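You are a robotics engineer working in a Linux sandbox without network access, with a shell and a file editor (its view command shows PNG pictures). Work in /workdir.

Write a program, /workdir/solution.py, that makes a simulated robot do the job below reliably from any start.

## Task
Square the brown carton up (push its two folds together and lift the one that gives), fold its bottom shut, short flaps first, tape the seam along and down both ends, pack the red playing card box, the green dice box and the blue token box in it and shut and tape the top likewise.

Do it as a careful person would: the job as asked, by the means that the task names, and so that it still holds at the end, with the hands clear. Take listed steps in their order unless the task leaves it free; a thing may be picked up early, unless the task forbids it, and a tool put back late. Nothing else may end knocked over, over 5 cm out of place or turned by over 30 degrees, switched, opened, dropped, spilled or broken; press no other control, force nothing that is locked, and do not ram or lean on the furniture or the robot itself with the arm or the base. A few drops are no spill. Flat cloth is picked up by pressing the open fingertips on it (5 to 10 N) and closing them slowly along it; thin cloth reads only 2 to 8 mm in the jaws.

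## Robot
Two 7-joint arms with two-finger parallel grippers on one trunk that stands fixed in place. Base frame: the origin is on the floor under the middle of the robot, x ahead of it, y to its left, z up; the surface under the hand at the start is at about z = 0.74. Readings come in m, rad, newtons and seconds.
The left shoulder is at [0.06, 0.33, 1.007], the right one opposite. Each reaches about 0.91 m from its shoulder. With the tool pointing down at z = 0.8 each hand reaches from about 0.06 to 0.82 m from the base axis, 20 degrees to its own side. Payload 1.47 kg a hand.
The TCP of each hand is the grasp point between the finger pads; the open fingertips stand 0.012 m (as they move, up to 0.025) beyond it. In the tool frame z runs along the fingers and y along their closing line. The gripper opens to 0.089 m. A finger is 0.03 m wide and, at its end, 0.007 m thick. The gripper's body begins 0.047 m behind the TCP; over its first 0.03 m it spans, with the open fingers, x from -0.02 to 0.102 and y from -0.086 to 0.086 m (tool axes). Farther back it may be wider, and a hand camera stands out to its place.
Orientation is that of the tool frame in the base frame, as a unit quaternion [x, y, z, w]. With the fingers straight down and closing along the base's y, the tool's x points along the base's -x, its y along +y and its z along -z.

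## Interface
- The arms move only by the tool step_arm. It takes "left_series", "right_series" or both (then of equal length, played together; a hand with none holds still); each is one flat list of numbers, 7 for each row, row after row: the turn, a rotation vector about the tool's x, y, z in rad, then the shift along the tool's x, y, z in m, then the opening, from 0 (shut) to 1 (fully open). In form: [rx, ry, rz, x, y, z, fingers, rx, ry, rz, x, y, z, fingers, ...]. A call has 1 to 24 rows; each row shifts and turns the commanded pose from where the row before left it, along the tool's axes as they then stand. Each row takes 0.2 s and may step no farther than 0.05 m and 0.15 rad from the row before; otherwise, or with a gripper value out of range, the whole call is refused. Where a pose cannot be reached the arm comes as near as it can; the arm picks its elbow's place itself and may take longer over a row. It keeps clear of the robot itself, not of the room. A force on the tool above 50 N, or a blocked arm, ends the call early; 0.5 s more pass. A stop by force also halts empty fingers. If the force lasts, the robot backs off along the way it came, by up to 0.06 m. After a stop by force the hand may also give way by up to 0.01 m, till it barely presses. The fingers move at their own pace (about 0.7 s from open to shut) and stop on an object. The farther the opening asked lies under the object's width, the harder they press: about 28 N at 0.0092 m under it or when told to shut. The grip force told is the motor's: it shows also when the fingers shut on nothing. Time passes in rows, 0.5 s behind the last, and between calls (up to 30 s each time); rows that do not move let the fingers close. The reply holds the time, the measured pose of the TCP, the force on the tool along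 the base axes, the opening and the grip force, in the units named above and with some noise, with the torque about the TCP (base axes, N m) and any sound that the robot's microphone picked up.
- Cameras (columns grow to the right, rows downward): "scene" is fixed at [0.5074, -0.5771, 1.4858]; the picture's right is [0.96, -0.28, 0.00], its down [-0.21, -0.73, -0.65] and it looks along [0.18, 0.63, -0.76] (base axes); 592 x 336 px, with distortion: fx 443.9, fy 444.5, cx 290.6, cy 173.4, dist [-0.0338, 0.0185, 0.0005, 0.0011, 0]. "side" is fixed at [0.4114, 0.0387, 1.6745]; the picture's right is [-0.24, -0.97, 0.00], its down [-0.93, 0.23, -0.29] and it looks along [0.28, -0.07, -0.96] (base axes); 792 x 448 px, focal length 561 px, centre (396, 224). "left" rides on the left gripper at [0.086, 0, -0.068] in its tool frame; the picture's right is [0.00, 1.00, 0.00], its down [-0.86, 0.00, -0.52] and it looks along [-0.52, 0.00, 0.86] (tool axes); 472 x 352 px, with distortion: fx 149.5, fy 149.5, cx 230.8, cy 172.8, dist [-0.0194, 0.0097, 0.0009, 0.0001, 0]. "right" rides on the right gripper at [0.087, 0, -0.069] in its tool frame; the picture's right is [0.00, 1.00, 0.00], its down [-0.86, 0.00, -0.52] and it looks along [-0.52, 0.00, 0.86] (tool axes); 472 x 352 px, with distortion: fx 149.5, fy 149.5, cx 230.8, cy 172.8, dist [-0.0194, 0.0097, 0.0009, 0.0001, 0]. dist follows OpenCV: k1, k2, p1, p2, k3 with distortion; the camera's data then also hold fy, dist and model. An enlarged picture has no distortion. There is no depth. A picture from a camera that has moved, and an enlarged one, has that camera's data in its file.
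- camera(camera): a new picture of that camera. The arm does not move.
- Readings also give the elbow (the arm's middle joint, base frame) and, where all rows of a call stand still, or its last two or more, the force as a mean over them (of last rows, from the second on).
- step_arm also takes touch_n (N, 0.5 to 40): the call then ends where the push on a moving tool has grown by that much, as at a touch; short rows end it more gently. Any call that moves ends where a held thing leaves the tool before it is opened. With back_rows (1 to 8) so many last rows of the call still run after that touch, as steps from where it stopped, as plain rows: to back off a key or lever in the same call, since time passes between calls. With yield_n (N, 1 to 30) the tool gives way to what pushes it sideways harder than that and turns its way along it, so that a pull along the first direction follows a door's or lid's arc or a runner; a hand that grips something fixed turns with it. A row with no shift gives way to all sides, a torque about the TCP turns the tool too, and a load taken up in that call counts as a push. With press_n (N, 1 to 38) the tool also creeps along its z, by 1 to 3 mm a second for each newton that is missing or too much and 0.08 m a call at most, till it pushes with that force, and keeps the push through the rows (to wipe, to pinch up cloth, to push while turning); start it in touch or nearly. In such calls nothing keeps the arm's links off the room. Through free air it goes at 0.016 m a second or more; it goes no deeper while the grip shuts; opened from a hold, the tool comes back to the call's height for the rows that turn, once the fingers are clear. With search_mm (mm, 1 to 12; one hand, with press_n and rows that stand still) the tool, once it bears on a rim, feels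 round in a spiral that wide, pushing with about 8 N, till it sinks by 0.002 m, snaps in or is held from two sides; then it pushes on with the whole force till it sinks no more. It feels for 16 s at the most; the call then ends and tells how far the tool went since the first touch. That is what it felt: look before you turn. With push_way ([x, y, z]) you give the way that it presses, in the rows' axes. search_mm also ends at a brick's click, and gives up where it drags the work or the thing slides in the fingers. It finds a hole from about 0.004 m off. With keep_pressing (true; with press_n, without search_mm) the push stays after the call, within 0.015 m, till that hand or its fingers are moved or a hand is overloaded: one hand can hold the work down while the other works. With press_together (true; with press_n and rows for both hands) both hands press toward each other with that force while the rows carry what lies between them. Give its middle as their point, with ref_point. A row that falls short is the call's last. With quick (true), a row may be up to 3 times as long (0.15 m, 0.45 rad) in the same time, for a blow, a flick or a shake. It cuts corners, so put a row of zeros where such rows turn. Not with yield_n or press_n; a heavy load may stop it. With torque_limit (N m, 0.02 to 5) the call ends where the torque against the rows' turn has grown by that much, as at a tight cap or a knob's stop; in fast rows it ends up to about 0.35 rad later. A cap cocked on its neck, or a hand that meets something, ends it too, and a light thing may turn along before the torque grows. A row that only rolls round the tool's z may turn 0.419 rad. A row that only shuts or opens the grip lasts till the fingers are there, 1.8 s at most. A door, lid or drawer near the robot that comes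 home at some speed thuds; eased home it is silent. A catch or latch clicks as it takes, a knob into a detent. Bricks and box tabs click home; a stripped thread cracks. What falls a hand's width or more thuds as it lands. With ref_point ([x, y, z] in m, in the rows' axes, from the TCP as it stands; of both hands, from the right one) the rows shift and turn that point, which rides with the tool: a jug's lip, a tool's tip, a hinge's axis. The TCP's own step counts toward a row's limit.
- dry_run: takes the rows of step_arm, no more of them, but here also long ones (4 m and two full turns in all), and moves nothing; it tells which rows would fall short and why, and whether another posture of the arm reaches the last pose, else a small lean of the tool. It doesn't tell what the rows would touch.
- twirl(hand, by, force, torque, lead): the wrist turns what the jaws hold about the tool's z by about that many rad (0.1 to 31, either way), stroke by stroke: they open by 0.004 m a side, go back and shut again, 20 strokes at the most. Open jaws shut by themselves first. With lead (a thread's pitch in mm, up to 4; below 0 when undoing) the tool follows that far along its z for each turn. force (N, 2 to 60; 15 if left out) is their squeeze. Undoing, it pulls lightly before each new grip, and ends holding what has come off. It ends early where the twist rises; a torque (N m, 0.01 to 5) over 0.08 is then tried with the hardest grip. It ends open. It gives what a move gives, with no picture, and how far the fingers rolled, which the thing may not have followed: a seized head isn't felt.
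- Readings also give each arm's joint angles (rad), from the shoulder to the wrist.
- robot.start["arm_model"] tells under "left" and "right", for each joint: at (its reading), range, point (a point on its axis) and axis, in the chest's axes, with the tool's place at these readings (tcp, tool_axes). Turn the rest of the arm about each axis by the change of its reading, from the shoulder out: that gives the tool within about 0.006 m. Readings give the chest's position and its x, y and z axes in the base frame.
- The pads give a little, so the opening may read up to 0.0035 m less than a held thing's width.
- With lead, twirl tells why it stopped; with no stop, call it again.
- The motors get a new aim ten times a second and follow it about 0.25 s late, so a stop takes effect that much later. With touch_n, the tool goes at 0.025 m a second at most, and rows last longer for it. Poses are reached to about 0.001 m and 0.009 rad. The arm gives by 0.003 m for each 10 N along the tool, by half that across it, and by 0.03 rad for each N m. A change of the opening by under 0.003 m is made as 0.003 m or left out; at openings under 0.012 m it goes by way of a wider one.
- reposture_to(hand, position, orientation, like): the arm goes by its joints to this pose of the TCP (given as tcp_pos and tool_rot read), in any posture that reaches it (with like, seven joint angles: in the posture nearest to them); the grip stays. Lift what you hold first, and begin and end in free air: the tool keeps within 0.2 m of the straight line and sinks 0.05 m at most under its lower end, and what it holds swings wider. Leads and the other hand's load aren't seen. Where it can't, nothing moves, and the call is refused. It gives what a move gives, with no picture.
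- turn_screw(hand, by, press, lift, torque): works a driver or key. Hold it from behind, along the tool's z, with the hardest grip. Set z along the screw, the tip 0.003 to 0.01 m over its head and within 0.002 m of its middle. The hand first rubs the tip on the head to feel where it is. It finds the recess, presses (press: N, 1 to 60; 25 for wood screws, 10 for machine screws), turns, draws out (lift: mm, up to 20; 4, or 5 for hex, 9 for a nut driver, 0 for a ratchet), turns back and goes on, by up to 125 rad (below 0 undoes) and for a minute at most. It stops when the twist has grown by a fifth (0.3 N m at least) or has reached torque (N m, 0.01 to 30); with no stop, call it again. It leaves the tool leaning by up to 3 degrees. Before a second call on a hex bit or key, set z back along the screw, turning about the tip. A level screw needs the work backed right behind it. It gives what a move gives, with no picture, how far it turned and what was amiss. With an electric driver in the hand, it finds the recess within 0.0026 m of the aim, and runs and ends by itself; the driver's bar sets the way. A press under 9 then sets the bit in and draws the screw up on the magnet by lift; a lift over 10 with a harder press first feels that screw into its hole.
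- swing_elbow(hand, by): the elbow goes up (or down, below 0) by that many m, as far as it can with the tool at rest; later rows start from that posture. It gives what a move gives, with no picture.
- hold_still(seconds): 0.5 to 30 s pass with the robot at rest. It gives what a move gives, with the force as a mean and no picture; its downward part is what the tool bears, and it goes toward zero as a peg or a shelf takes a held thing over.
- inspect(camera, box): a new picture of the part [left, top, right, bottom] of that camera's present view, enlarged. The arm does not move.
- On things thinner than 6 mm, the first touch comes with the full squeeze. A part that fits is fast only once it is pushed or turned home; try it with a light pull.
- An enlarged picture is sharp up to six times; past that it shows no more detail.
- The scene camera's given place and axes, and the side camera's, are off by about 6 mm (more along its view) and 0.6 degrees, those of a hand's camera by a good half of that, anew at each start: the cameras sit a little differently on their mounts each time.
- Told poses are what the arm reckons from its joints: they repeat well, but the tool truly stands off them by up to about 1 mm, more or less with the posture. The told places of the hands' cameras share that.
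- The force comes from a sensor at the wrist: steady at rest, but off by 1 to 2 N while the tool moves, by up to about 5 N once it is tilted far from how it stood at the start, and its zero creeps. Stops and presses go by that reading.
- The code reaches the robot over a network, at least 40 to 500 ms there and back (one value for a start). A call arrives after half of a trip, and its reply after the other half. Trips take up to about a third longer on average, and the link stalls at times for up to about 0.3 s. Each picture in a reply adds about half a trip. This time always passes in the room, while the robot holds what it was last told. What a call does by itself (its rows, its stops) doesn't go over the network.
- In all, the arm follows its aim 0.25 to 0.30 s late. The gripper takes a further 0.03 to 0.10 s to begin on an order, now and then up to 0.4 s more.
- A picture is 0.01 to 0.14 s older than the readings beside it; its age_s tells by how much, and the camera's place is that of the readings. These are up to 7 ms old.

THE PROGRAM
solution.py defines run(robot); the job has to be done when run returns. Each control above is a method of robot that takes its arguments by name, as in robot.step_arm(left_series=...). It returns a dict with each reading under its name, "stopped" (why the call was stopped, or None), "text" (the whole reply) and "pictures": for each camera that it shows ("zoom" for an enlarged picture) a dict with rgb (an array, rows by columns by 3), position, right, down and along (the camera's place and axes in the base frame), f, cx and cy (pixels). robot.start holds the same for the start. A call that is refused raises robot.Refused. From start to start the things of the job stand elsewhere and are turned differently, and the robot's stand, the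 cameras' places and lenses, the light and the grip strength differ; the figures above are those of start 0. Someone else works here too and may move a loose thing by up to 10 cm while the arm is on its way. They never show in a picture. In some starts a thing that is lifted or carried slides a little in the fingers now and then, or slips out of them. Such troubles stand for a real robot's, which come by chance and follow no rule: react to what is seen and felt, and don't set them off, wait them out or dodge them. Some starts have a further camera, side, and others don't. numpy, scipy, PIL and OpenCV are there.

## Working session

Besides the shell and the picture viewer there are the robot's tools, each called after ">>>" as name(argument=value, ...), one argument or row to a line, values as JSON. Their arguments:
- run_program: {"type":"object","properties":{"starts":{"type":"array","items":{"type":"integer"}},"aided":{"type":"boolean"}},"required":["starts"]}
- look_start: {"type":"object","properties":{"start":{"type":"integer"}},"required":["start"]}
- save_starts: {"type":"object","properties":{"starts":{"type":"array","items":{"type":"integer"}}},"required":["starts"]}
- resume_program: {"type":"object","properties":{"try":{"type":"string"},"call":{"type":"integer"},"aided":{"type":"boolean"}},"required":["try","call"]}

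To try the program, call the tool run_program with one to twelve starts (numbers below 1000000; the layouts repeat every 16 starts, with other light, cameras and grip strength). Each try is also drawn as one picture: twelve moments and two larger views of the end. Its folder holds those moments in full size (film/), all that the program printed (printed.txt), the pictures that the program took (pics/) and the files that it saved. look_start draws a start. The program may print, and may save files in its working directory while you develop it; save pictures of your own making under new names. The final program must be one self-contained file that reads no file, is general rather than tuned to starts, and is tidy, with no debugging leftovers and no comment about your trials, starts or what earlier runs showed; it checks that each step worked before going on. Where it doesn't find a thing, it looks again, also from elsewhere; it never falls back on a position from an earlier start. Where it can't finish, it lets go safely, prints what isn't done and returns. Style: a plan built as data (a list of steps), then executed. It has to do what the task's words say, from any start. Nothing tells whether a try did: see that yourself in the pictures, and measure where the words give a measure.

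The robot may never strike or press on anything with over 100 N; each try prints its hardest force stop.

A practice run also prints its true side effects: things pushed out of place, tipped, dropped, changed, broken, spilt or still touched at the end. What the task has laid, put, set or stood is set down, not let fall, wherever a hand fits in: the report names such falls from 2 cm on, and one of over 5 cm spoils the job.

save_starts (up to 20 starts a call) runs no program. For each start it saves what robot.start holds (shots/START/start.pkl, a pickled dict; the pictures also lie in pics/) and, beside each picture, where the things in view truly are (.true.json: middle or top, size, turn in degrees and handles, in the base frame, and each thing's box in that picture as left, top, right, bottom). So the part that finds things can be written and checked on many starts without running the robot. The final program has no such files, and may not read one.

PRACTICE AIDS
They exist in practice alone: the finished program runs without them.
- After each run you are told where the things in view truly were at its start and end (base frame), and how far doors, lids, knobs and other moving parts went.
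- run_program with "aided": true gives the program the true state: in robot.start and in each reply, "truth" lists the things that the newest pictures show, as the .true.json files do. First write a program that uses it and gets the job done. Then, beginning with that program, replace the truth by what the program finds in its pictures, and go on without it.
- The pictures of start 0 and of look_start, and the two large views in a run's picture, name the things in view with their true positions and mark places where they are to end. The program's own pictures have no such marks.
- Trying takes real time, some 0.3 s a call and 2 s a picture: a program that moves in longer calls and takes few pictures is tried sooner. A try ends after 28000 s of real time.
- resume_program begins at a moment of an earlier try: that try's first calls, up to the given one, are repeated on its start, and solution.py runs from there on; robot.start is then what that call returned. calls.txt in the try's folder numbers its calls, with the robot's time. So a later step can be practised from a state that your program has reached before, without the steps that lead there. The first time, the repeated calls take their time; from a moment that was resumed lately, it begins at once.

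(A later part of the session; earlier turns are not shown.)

View /workdir/m.png

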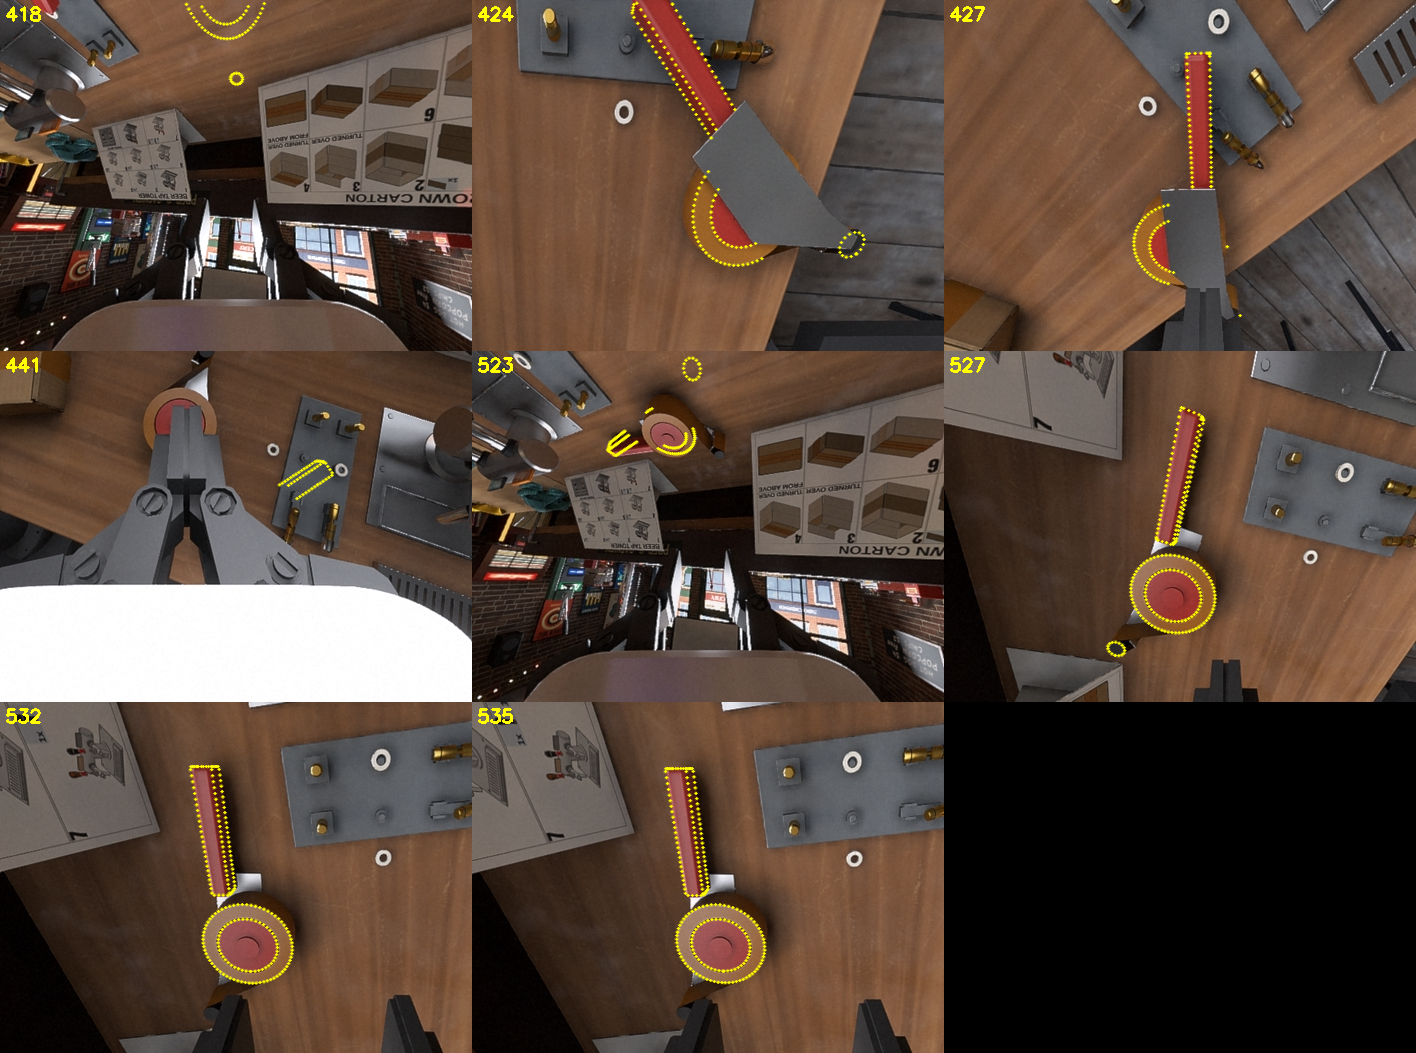

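```bash
cd /workdir; ls; ls -la src dev | head -150; wc -l src/*
```

```text
dev
m.png
m1.png
m2.png
m_scene0.png
m_scene1.png
m_side0.png
m_side1.png
m_side2.png
m_side3.png
pics
runs
shots
solution.py
src
start0
dev:
total 1124
drwxr-xr-x 17 agent agent   4096 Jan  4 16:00 .
drwxr-xr-x  8 agent agent   4096 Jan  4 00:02 ..
drwxr-xr-x  2 agent agent   4096 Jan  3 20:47 __pycache__
-rw-r--r--  1 agent agent    202 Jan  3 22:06 all.sh
-rw-r--r--  1 agent agent   1544 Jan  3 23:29 brief.py
-rw-r--r--  1 agent agent    503 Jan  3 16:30 build.py
-rw-r--r--  1 agent agent    845 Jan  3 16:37 cal.pkl
-rw-r--r--  1 agent agent  12868 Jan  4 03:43 e1.py
-rw-r--r--  1 agent agent  13176 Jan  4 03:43 e2.py
-rw-r--r--  1 agent agent    325 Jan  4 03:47 e3.py
-rw-r--r--  1 agent agent    710 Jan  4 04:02 e4.py
-rw-r--r--  1 agent agent    334 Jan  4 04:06 e5.py
-rw-r--r--  1 agent agent    411 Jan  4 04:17 e6.py
-rw-r--r--  1 agent agent    410 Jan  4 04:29 e7.py
-rw-r--r--  1 agent agent    302 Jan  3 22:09 ed.py
-rw-r--r--  1 agent agent   6828 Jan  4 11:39 fake.py
-rw-r--r--  1 agent agent    902 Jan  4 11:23 flats.py
-rw-r--r--  1 agent agent   1579 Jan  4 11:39 gunheld.py
-rw-r--r--  1 agent agent   1211 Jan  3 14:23 gunmap.py
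-rw-r--r--  1 agent agent   7556 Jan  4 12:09 harness.py
-rw-r--r--  1 agent agent   1100 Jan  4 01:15 held.py
-rw-r--r--  1 agent agent   3940 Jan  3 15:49 kin.py
-rw-r--r--  1 agent agent   5234 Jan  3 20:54 layouts.pkl
-rw-r--r--  1 agent agent    811 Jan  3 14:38 layouts.py
-rw-r--r--  1 agent agent   8573 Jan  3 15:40 lib.py
-rw-r--r--  1 agent agent    557 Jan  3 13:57 mont.py
-rw-r--r--  1 agent agent    293 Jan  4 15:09 mount_078_start90.pkl
-rw-r--r--  1 agent agent    293 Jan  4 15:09 mount_086_start93.pkl
-rw-r--r--  1 agent agent    629 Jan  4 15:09 mounts.py
-rw-r--r--  1 agent agent   2086 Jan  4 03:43 off.py
-rw-r--r--  1 agent agent    906 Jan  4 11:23 pics.py
-rw-r--r--  1 agent agent   1042 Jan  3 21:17 plot.py
-rw-r--r--  1 agent agent    783 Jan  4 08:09 seams.py
-rw-r--r--  1 agent agent   1810 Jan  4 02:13 seeks.py
-rw-r--r--  1 agent agent   1082 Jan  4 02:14 sights.py
-rw-r--r--  1 agent agent   9138 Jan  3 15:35 sk.py
-rw-r--r--  1 agent agent 104809 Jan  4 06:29 solution_066.py
-rw-r--r--  1 agent agent 108276 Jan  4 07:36 solution_070.py
-rw-r--r--  1 agent agent 108517 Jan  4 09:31 solution_074.py
-rw-r--r--  1 agent agent 108372 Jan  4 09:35 solution_075.py
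-rw-r--r--  1 agent agent 108986 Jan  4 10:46 solution_078.py
-rw-r--r--  1 agent agent 114240 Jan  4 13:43 solution_086.py
drwxr-xr-x  2 agent agent   4096 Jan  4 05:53 src_065_ok
drwxr-xr-x  2 agent agent   4096 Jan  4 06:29 src_066_ok
drwxr-xr-x  2 agent agent   4096 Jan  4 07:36 src_070
drwxr-xr-x  2 agent agent   4096 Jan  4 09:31 src_074
drwxr-xr-x  2 agent agent   4096 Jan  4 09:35 src_075
drwxr-xr-x  2 agent agent   4096 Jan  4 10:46 src_078
drwxr-xr-x  2 agent agent   4096 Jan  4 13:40 src_085
drwxr-xr-x  2 agent agent   4096 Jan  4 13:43 src_086
drwxr-xr-x  2 agent agent   4096 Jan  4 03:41 src_ctx10_start
drwxr-xr-x  2 agent agent   4096 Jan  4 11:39 src_ctx13_start
drwxr-xr-x  2 agent agent   4096 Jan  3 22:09 src_ctx7_start
drwxr-xr-x  2 agent agent   4096 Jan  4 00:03 src_ctx8_start
drwxr-xr-x  2 agent agent   4096 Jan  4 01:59 src_ctx9_start
drwxr-xr-x  2 agent agent  65536 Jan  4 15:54 st
-rw-r--r--  1 agent agent    987 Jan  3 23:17 strip.py
-rw-r--r--  1 agent agent    516 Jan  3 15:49 t2.py
-rw-r--r--  1 agent agent    488 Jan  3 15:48 t3.py
-rw-r--r--  1 agent agent    493 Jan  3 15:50 t4.py
-rw-r--r--  1 agent agent    600 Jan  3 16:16 t5.py
-rw-r--r--  1 agent agent    624 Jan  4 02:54 t_b.py
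-rw-r--r--  1 agent agent   1108 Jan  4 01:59 t_col.py
-rw-r--r--  1 agent agent    793 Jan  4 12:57 t_conf.py
-rw-r--r--  1 agent agent   1089 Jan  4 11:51 t_edge.py
-rw-r--r--  1 agent agent   1601 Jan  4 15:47 t_edge2.py
-rw-r--r--  1 agent agent    720 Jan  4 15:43 t_edge3.py
-rw-r--r--  1 agent agent    759 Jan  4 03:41 t_flip.py
-rw-r--r--  1 agent agent   1386 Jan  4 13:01 t_gsup.py
-rw-r--r--  1 agent agent    534 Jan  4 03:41 t_gw.py
-rw-r--r--  1 agent agent    555 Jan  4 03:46 t_j7.py
-rw-r--r--  1 agent agent   2231 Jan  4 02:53 t_m.py
-rw-r--r--  1 agent agent    723 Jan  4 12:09 t_red.py
-rw-r--r--  1 agent agent    653 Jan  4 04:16 t_s2.py
-rw-r--r--  1 agent agent    425 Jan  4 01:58 t_show.py
-rw-r--r--  1 agent agent   1771 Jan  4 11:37 t_slide.py
-rw-r--r--  1 agent agent   1782 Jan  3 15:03 t_tape.py
-rw-r--r--  1 agent agent    518 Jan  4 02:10 trace.py
-rw-r--r--  1 agent agent   1486 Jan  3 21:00 truth.py
-rw-r--r--  1 agent agent    979 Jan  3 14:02 vis.py
-rw-r--r--  1 agent agent   1393 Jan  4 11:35 wayplot.py
-rw-r--r--  1 agent agent    653 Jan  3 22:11 why.py
-rw-r--r--  1 agent agent    984 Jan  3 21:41 x_a.py
-rw-r--r--  1 agent agent   1247 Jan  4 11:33 x_carry.py
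-rw-r--r--  1 agent agent    390 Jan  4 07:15 x_drop.py
-rw-r--r--  1 agent agent   1151 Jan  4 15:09 x_fall.py
-rw-r--r--  1 agent agent   1347 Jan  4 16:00 x_fall2.py
-rw-r--r--  1 agent agent    606 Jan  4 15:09 x_lost.py
-rw-r--r--  1 agent agent    457 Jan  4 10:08 x_slid.py
-rw-r--r--  1 agent agent   1200 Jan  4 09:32 x_slide.py
-rw-r--r--  1 agent agent    338 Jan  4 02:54 x_sq.py
-rw-r--r--  1 agent agent   1711 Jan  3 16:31 x_survey.py

src:
total 152
drwxr-xr-x 2 agent agent  4096 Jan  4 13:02 .
drwxr-xr-x 8 agent agent  4096 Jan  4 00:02 ..
-rw-r--r-- 1 agent agent 12358 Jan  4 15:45 a_base.py
-rw-r--r-- 1 agent agent  7889 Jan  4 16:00 b_shapes.py
-rw-r--r-- 1 agent agent 12619 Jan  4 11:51 c_sight.py
-rw-r--r-- 1 agent agent  4962 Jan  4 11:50 d_survey.py
-rw-r--r-- 1 agent agent 11429 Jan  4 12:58 e_rig.py
-rw-r--r-- 1 agent agent  9970 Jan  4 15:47 f_paths.py
-rw-r--r-- 1 agent agent 14346 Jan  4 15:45 g_bench.py
-rw-r--r-- 1 agent agent  5007 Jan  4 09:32 h_room.py
-rw-r--r-- 1 agent agent  5580 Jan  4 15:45 i_flat.py
-rw-r--r-- 1 agent agent  6335 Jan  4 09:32 j_fold.py
-rw-r--r-- 1 agent agent 14001 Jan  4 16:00 k_tape.py
-rw-r--r-- 1 agent agent  9439 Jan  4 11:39 l_pack.py
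-rw-r--r-- 1 agent agent  3149 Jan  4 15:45 z_plan.py
   291 src/a_base.py
   157 src/b_shapes.py
   231 src/c_sight.py
    93 src/d_survey.py
   210 src/e_rig.py
   189 src/f_paths.py
   265 src/g_bench.py
    90 src/h_room.py
   109 src/i_flat.py
   118 src/j_fold.py
   293 src/k_tape.py
   191 src/l_pack.py
    91 src/z_plan.py
  2328 total
```

```bash
cd /workdir; cat dev/build.py; cat dev/all.sh
```

```text
"""usage: build.py [final] | [scratch.py] [key=value ...]   -> /workdir/solution.py"""
import sys,glob
src=''.join(open(f).read() for f in sorted(glob.glob('/workdir/src/*.py')))
args=sys.argv[1:]
if args!=['final']:
    cfg=dict(a.split('=',1) for a in args if '=' in a)
    src+='\n\nCFG=%r\n'%cfg+open('/workdir/dev/harness.py').read()
    for a in args:
        if '=' not in a: src+='\n'+open('/workdir/dev/'+a).read()
open('/workdir/solution.py','w').write(src); compile(src,'solution.py','exec')
export OMP_NUM_THREADS=1; cd /workdir/dev; python fake.py 0 1 2 3 4 5 6 7 $@ > /tmp/a.txt 2>&1 & python fake.py 8 9 10 11 12 13 14 15 $@ > /tmp/b.txt 2>&1; wait; cat /tmp/a.txt /tmp/b.txt | cut -c1-330
```

```bash
cd /workdir/src; cat a_base.py b_shapes.py
```

```text
"""Square a flat carton, tape its bottom, pack three boxes and tape its top.

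The job is the list PLAN at the end of this file. Everything is found with the two hand
cameras just before it is touched, and every step checks its own result.
Lengths are in metres, angles in degrees unless they are joint angles.
"""
import itertools
import re
from contextlib import suppress
from functools import cached_property, lru_cache, partial
from operator import attrgetter, itemgetter
from typing import NamedTuple

import cv2
import numpy as np
from scipy.ndimage import uniform_filter
from scipy.optimize import least_squares
from scipy.spatial.transform import Rotation

X, Y, Z = np.eye(3)
HANDS = ("left", "right")
SIDE = {"left": -1, "right": 1}  # the end of the carton, along its length, that each hand works at
TABLE = 0.74
FREE_AIR = 0.34  # from this height over the table on, a hand may swing freely,
GUN_HANG = 0.15  # and this much higher with the tape gun
FULL_OPENING = 0.0888
FULL_STRETCH = 0.63
LINK_RADIUS = 0.046


class Failure(Exception):
    """A step did not work."""


# ---------------------------------------------------------------------------- geometry

def unit(v):
    return np.asarray(v, float) / np.linalg.norm(v)


def cos(degrees):
    return np.cos(np.radians(degrees))


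def sin(degrees):
    return np.sin(np.radians(degrees))


def heading(yaw):
    return np.array([cos(yaw), sin(yaw), 0.0])


def yaw_of(v):
    return np.degrees(np.arctan2(v[1], v[0]))


def wrap(angle, period=360.0):
    return (angle + period / 2) % period - period / 2


def lacking(value, needed, unit_of_cost):
    """The cost of values that fall short of what is needed."""
    return np.sum((np.maximum(needed - np.asarray(value), 0) / unit_of_cost) ** 2)


def turn_vector(rot):
    return Rotation.from_matrix(rot).as_rotvec()


def turn_matrix(vector):
    return Rotation.from_rotvec(vector).as_matrix()


def tool_axes(z, x):
    """The tool's orientation with its fingers along z and its camera side toward x."""
    z = unit(z)
    x = unit(x - z * (x @ z))
    return np.column_stack([x, np.cross(z, x), z])


def leaning(toward, tilt, camera=None):
    """Fingers down, the wrist tilted toward a level direction; the camera on that side unless given."""
    return tool_axes(-Z * cos(tilt) - toward * sin(tilt), toward if camera is None else camera)


class Pose(NamedTuple):
    """An aim for one hand: the TCP, the tool's axes and the opening from 0 to 1."""
    pos: np.ndarray
    rot: np.ndarray
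    grip: float

    def moved(self, shift):
        return self._replace(pos=self.pos + shift)

    def opened(self, grip):
        return self._replace(grip=grip)


class Place(NamedTuple):
    """Where a thing stands on the table."""
    x: float
    y: float
    yaw: float

    @property
    def along(self):
        return heading(self.yaw)

    @property
    def across(self):
        return heading(self.yaw + 90)

    @property
    def axes(self):
        return np.column_stack([self.along, self.across, Z])

    def at(self, along=0.0, across=0.0, height=0.0):
        return np.array([self.x, self.y, TABLE + height]) + along * self.along + across * self.across

    def world(self, points):
        return np.asarray(points, float) @ self.axes.T + self.at()

    def local(self, points):
        return (np.asarray(points, float) - self.at()) @ self.axes

    def shifted(self, along=0.0, across=0.0, turn=0.0):
        return Place(*self.at(along, across)[:2], self.yaw + turn)

    def toward(self, other, share):
        return Place(*(np.array(self) + share * np.array([other.x - self.x, other.y - self.y, wrap(other.yaw - self.yaw)])))

    def distance(self, other):
        return np.hypot(self.x - other.x, self.y - other.y)

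    def is_near(self, other, distance, turn):
        return self.distance(other) < distance and abs(wrap(other.yaw - self.yaw)) < turn


def subdivided(starts, ways, step, turn):
    """For each hand, the poses from its start through its way, in short rows that keep the hands in time."""
    paths = {hand: [starts[hand]] for hand in ways}
    for goals in zip(*ways.values()):
        legs = [(path, path[-1], goal.pos - path[-1].pos, turn_vector(path[-1].rot.T @ goal.rot), goal.grip)
                for path, goal in zip(paths.values(), goals)]
        count = int(np.ceil(max(max(np.linalg.norm(shift) / step, np.linalg.norm(twist) / turn, 1.0)
                                for _, _, shift, twist, _ in legs) - 1e-6))
        for path, start, shift, twist, grip in legs:
            path += [Pose(start.pos + shift * share, start.rot @ turn_matrix(twist * share), grip)
                     for share in np.arange(1, count + 1) / count]
    return {hand: path[1:] for hand, path in paths.items()}


def tip_length(grip):
    """How far the fingertips stand beyond the TCP."""
    return 0.0245 - 0.0122 * grip ** 2


def touching(point, normal, rot, grip, gap=0.0):
    """The pose in which the fingertips meet a surface at a point, or stand off it by a gap."""
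    corners = np.array([(x, side * (grip * FULL_OPENING / 2 + y), tip_length(grip) - back)
                        for x in (-0.015, 0.015) for side in (-1, 1)
                        for y, back in ((0.0, 0.0), (0.006, 0.0), (0.0125, 0.009))]) @ rot.T
    height = corners @ normal
    weight = np.exp((height.min() - height) / 0.002)
    contact = weight @ corners / weight.sum()
    return Pose(point - contact + normal * (contact @ normal - height.min() + gap), rot, grip)


# ---------------------------------------------------------------------------- the arms

EASY_ANGLES = np.array([(-2.5, -1.7, -2.5, 0.25, -1.8, -0.6, -2.8), (2.5, 1.7, 2.5, 2.85, 1.8, 2.7, 2.8)])


class Arm:
    """Kinematics of one arm, used to choose its posture and to tell what it can reach."""

    def __init__(self, hand, model, chest):
        self.hand = hand
        self.rest = np.array(model["at"])
        self.limits = np.array(model["range"])
        self.points = np.array(model["point"]) + chest
        self.axes = np.array([unit(axis) for axis in model["axis"]])
        self.tcp = np.array(model["tcp"]) + chest
        self.rot = Rotation.from_matrix(np.array(model["tool_axes"]).T).as_matrix()
        self.shoulder = self.points[1]

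    def forward(self, joints):
        """The TCP, the tool's axes, and a point on each joint's axis with its direction."""
        turns = turn_matrix(self.axes * (joints - self.rest)[:, None])
        rot, shift, points, axes = np.eye(3), np.zeros(3), [], []
        for point, axis, turn in zip(self.points, self.axes, turns):
            points.append(rot @ point + shift)
            axes.append(rot @ axis)
            shift = shift + rot @ (point - turn @ point)
            rot = rot @ turn
        return rot @ self.tcp + shift, rot @ self.rot, np.array(points), np.array(axes)

    def links(self, joints):
        """The middles of balls of LINK_RADIUS that enclose the elbow, the forearm and the wrist."""
        _, rot, points, axes = self.forward(joints)
        return np.array([points[3], points[6], points[6] - 0.1 * rot[:, 2],
                         *(points[5] + SIDE[self.hand] * (aside * axes[5] - back * axes[4]) for back, aside in (
                             (0.28, 0), (0.22, 0), (0.16, 0), (0.1, -0.02), (0.05, -0.04), (0, -0.04), (0, 0), (0, 0.04)))])

    def swivel(self, joints):
        """How far the elbow is swung outward from straight up."""
        points = self.forward(joints)[2]
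        line = unit(points[4] - self.shoulder)
        up = unit(Z - line * line[2])
        elbow = points[3] - self.shoulder
        return np.degrees(np.arctan2(SIDE[self.hand] * elbow @ np.cross(line, up), elbow @ up))

    def stretch(self, pose):
        """How far the wrist is from the shoulder in a pose."""
        line = (pose.pos - self.shoulder) @ pose.rot
        return np.hypot(np.hypot(line[0], line[1]) - 0.076, line[2] - 0.247)

    def twist(self, pose):
        """How far the camera is turned outward from straight ahead of the arm; the wrist can do from -180 to 160."""
        return wrap(SIDE[self.hand] * (yaw_of(pose.pos - self.shoulder) - yaw_of(np.cross(Z, pose.rot[:, 1]))) + 12) - 12

    def way_round(self, start, goal, laps=0):
        """Poses from one with the fingers downward to another, turning the way round that the wrist allows."""
        turn = np.radians(wrap(yaw_of(goal.pos - self.shoulder) - yaw_of(start.pos - self.shoulder)) + 360 * laps
                          - SIDE[self.hand] * (self.twist(goal) - self.twist(start))) * Z
        lean = turn_vector((turn_matrix(turn) @ start.rot).T @ goal.rot)
        return [self.within_reach(Pose(start.pos + share * (goal.pos - start.pos),
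                                       turn_matrix(share * turn) @ start.rot @ turn_matrix(share * lean), goal.grip))
                for share in (0.2, 0.4, 0.6, 0.8)] + [goal]

    def within_reach(self, pose):
        """The pose, drawn level toward the shoulder as far as need be."""
        for _ in range(40):
            if self.stretch(pose) < FULL_STRETCH - 0.015:
                break
            pose = pose.moved(0.01 * unit((self.shoulder - pose.pos) * (1, 1, 0)))
        return pose

    def lifted(self, pose, height):
        """The pose at no less than a height over the table, and within reach."""
        return self.within_reach(pose.moved(max(TABLE + height - pose.pos[2], 0) * Z))

    def postures(self, pose, swivel):
        """The sets of joint angles that give a pose with the elbow swung out by an angle."""
        bearing = np.radians(yaw_of(pose.pos - 0.247 * pose.rot[:, 2] - self.shoulder))
        side, found = SIDE[self.hand], []
        for wrist in (1.0, -1.0):
            joints = np.array([bearing + 0.8 * side, -0.3, -0.8 * side, 2.0, 0.0, wrist, 0.0])
            left_over = self.forward(joints)[1].T @ pose.rot
            joints[6] = np.arctan2(left_over[1, 0] - left_over[0, 1], left_over[0, 0] + left_over[1, 1])
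            joints = self.solve(joints, pose, swivel)
            if joints is not None:
                twin = np.r_[joints[:3] * (1, -1, 1) + (np.pi, 0, np.pi), joints[3:]]
                found += [each for each in wrap(np.array([joints, twin]), 2 * np.pi) if self.room(each).min() > 0.02]
        return found

    def solve(self, joints, pose, swivel=None):
        """The nearest joint angles for a pose, within their limits unless a swivel is asked for; None if there are none."""
        for _ in range(40):
            pos, rot, points, axes = self.forward(joints)
            error = np.r_[pose.pos - pos, 0.3 * turn_vector(pose.rot @ rot.T)]
            jacobian = np.vstack([np.cross(axes, pos - points).T, 0.3 * axes.T])
            if swivel is not None:
                swung = self.swivel(joints)
                error = np.r_[error, 0.1 * np.radians(swivel - swung)]
                swing = [np.radians(self.swivel(joints + 1e-4 * joint) - swung) * 1e3 for joint in np.eye(7)[:4]]
                jacobian = np.vstack([jacobian, swing + [0.0] * 3])
            if np.linalg.norm(error) < 5e-4:
                return joints
            change = jacobian.T @ np.linalg.solve(jacobian @ jacobian.T + 1e-4 * np.eye(len(error)), error)
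            joints = joints + change * min(1.0, 0.3 / np.abs(change).max())
            if swivel is None:
                joints = np.clip(joints, *self.limits.T)
        return None

    def room(self, joints):
        return np.minimum(joints - self.limits[:, 0], self.limits[:, 1] - joints)

    def effort(self, joints, path, elbow, obstacles):
        """The cost of a path from a posture: for joints that near their stops or race, an elbow astray, and near misses."""
        track = [joints]
        for pose in path:
            track.append(self.solve(track[-1], pose))
            if track[-1] is None:
                return np.inf
        swivels = [self.swivel(each) for each in track]
        links = np.concatenate([self.links(each) for each in track])
        return (lacking([np.min(track, 0) - EASY_ANGLES[0], EASY_ANGLES[1] - np.max(track, 0)], 0, 0.12)
                + lacking([min(swivels) - elbow[0], elbow[1] - max(swivels)], 0, 12)
                + lacking(0.5, np.abs(np.diff(track, axis=0)).max(), 0.2)
                + lacking(clearance(links, obstacles) - LINK_RADIUS, 0.03, 0.006))


# ---------------------------------------------------------------------------- the things

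BOARD = 0.0035                    # the carton: its board's thickness,
LENGTH, WIDTH = 0.2, 0.14         # its inside,
LONG_HINGE, SHORT_HINGE = 0.0455, 0.041  # the flaps' hinges above its middle,
FLAP = 0.071                      # and the flaps' length
END, FLANK = LENGTH / 2 + BOARD, WIDTH / 2 + BOARD  # its outer faces from its middle
LID = LONG_HINGE + BOARD / 2
MIDDLE = {"lying": FLANK, "on flaps": LONG_HINGE + FLAP, "upright": LID}  # the height of its middle in each stance

BOXES = {"red": (0.058, 0.089, 0.020), "green": (0.052, 0.055, 0.036), "blue": (0.055, 0.070, 0.032)}
# Where across the carton each box goes. They are stacked in the middle, so that the short flaps can dip past them.
SEATS = {"red": 0.0, "green": -0.0395, "blue": 0.032}
TITLES = {"carton": "carton", "gun": "tape gun", "tail": "tape gun's handle", "roll": "tape gun's roll",
          "red": "red playing card box", "green": "green dice box", "blue": "blue token box"}

GUN_MIDDLE = 0.029                # the gun as it lies, its nose toward +x
GUN_HANDLE = np.array([-0.089, -0.0165, GUN_MIDDLE])
GUN_ROLL = np.array([0.036, 0.010, GUN_MIDDLE])
GUN_ROLLER = np.array([0.1415, -0.0505, GUN_MIDDLE])
ROLLER_RADIUS = 0.012
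HANDLE_WIDTH, HANDLE_DEPTH, ROLL_WIDTH = 0.022, 0.033, 0.055

# How a thing rests: as it should, on another side or, if it is the gun, on the rim of its roll and one of its ends.
FLAT, TIPPED, NOSE_DOWN, TAIL_DOWN = range(4)
EDGE_SLOPES = {NOSE_DOWN: 49, TAIL_DOWN: -22}


class Block(NamedTuple):
    """A cuboid. Where rings are given, it shows these circles (radius, height) in place of its edges."""
    centre: np.ndarray
    half: tuple
    axes: np.ndarray = np.eye(3)
    rings: tuple = None

    def placed(self, rot, shift):
        return self._replace(centre=rot @ self.centre + shift, axes=rot @ self.axes)

    def outline(self, spacing):
        """Points on the edges and the edges' directions, in the block's own axes."""
        points, tangents = [], []
        for radius, height in self.rings or ():
            for angle in np.arange(0, 360, np.degrees(spacing / radius)):
                points.append(radius * heading(angle) + height * Z)
                tangents.append(heading(angle + 90))
        for axis in range(3 if self.rings is None else 0):
            count = int(2 * self.half[axis] / spacing)
            for share, one, other in itertools.product((np.arange(count) + 0.5) / max(count, 1), (-1, 1), (-1, 1)):
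                points.append(np.roll([2 * share - 1, one, other], axis) * self.half)
                tangents.append(np.eye(3)[axis])
        return np.reshape(points, (-1, 3)), np.reshape(tangents, (-1, 3))

    def gap(self, points):
        """How far points are outside the block; below zero inside."""
        beyond = np.abs((points - self.centre) @ self.axes) - self.half
        return np.linalg.norm(np.maximum(beyond, 0), axis=-1) + np.minimum(beyond.max(-1), 0)

    def hides(self, points, eye):
        """Which points lie behind or in the block, as seen from an eye."""
        start = (points - self.centre) @ self.axes
        ray = (eye - points) @ self.axes + 1e-9
        half = np.array(self.half) - 0.0004
        near, far = (-half - start) / ray, (half - start) / ray
        return np.maximum(np.minimum(near, far).max(-1), 0) < np.minimum(np.maximum(near, far).min(-1), 1)


def stood(blocks, place):
    return [block.placed(place.axes, place.at()) for block in blocks]


def carton_blocks(stance, square=90.0, upper=(0, 0, 0, 0), lower=0):
    """The four walls, the upper flaps and the lower ones, each in the order near, right, far, left."""
    slant = WIDTH * heading(square)
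    corners = np.array([0 * X, LENGTH * X, LENGTH * X + slant, slant]) - (LENGTH * X + slant) / 2
    walls, flaps = [], {1: [], -1: []}
    for index, (start, end) in enumerate(zip(corners, np.roll(corners, -1, 0))):
        along, half = unit(end - start), np.linalg.norm(end - start) / 2
        out, hinge = np.cross(along, Z), (LONG_HINGE, SHORT_HINGE)[index % 2]
        middle = (start + end + out * BOARD) / 2
        walls.append(Block(middle, (half, BOARD / 2, hinge), np.column_stack([along, out, Z])))
        for way, fold in ((1, upper[index]), (-1, lower)):
            reach = way * Z * cos(fold) - out * sin(fold)
            flaps[way].append(Block(middle + way * hinge * Z + reach * FLAP / 2, (half - 0.003, BOARD / 2, FLAP / 2),
                                    np.column_stack([along, np.cross(along, reach), reach])))
    blocks = walls + flaps[1] + flaps[-1]
    if stance == "lying":
        return [block.placed(np.column_stack([X, Z, -Y]), (slant[1] / 2 + BOARD) * Z) for block in blocks]
    return [block.placed(np.eye(3), MIDDLE[stance] * Z) for block in blocks]


def tape_blocks(stance):
    return [Block((MIDDLE[stance] + LID - 0.03) * Z, (END + 0.0005, 0.024, 0.0305))]


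def box_size(colour, rest):
    return BOXES[colour][::-1] if rest == TIPPED else BOXES[colour]


def box_blocks(size, floor):
    return [Block((floor + size[2] / 2) * Z, tuple(np.array(size) / 2))]


def on_edge(slope):
    """The axes and the origin of the gun as it stands on its roll or roller, the middle of its handle over the origin."""
    nose = X * cos(slope) - Z * sin(slope)
    axes = np.column_stack([nose, np.cross(Y, nose), Y])
    height = max(0.054 - axes[2] @ GUN_ROLL, ROLLER_RADIUS - axes[2] @ GUN_ROLLER)
    return axes, np.r_[-axes[:2] @ GUN_HANDLE, height]


def gun_blocks(rest=FLAT):
    """The handle, the roll and the roller; unless the gun lies on it, also the plate that hides half of the roll."""
    faces = (0.024, -0.024) if rest in EDGE_SLOPES else (0.024,)
    blocks = [Block(GUN_HANDLE, (0.064, 0.0102, 0.013)),
              Block(GUN_ROLL, (0.042, 0.042, 0.024), rings=tuple(itertools.product((0.054, 0.036), faces))),
              Block(GUN_ROLLER, (0.009, 0.009, 0.025), rings=((ROLLER_RADIUS, 0.025),))]
    plate = Block(np.array([0.031, -0.012, 0.002]), (0.068, 0.032, 0.002), rings=())
    if rest == TIPPED:
        return [block._replace(centre=block.centre * (1, -1, -1) + 2 * GUN_MIDDLE * Z) for block in blocks + [plate]]
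    return [block.placed(*on_edge(EDGE_SLOPES[rest])) for block in blocks + [plate]] if rest in EDGE_SLOPES else blocks


def leaflet_blocks():
    """The leaning leaflet behind the work, from the middle of its foot."""
    return [Block(np.array([0.065, 0, 0.13]), (0.01, 0.215, 0.145), turn_matrix(np.radians(23) * Y)),
            Block(np.array([0.14, 0, 0.1]), (0.06, 0.215, 0.1))]


def hand_blocks(pose):
    """The room that a hand takes: its camera, its body, the wrist, and the fingers with their knuckles."""
    spread, tip = pose.grip * FULL_OPENING / 2, tip_length(pose.grip)
    parts = [((0.089, 0, -0.085), (0.014, 0.013, 0.017)), ((0, 0, -0.098), (0.031, 0.05, 0.052)),
             ((-0.045, 0, -0.102), (0.012, 0.03, 0.019)), ((0, 0, -0.22), (0.038, 0.038, 0.07))]
    for side in (-1, 1):
        parts += [((0, side * (spread + 0.0063), tip - 0.025), (0.0158, 0.007, 0.026)),
                  ((0, side * (spread + 0.014), tip - 0.053), (0.018, 0.016, 0.009)),
                  ((0, side * (spread + 0.019), tip - 0.078), (0.02, 0.025, 0.018))]
    return [Block(np.array(centre), half).placed(pose.rot, pose.pos) for centre, half in parts]


def edge_points(blocks, spacing=0.005):
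    return np.concatenate([block.centre + block.outline(spacing)[0] @ block.axes.T for block in blocks])


@lru_cache
def hand_points(grip):
    return edge_points(hand_blocks(Pose(np.zeros(3), np.eye(3), grip)))


def clearance(points, blocks):
    return min((block.gap(points).min() for block in blocks), default=1.0)


def hand_room(pose, blocks):
    return clearance(hand_points(round(pose.grip, 2)) @ pose.rot.T + pose.pos, blocks)
```

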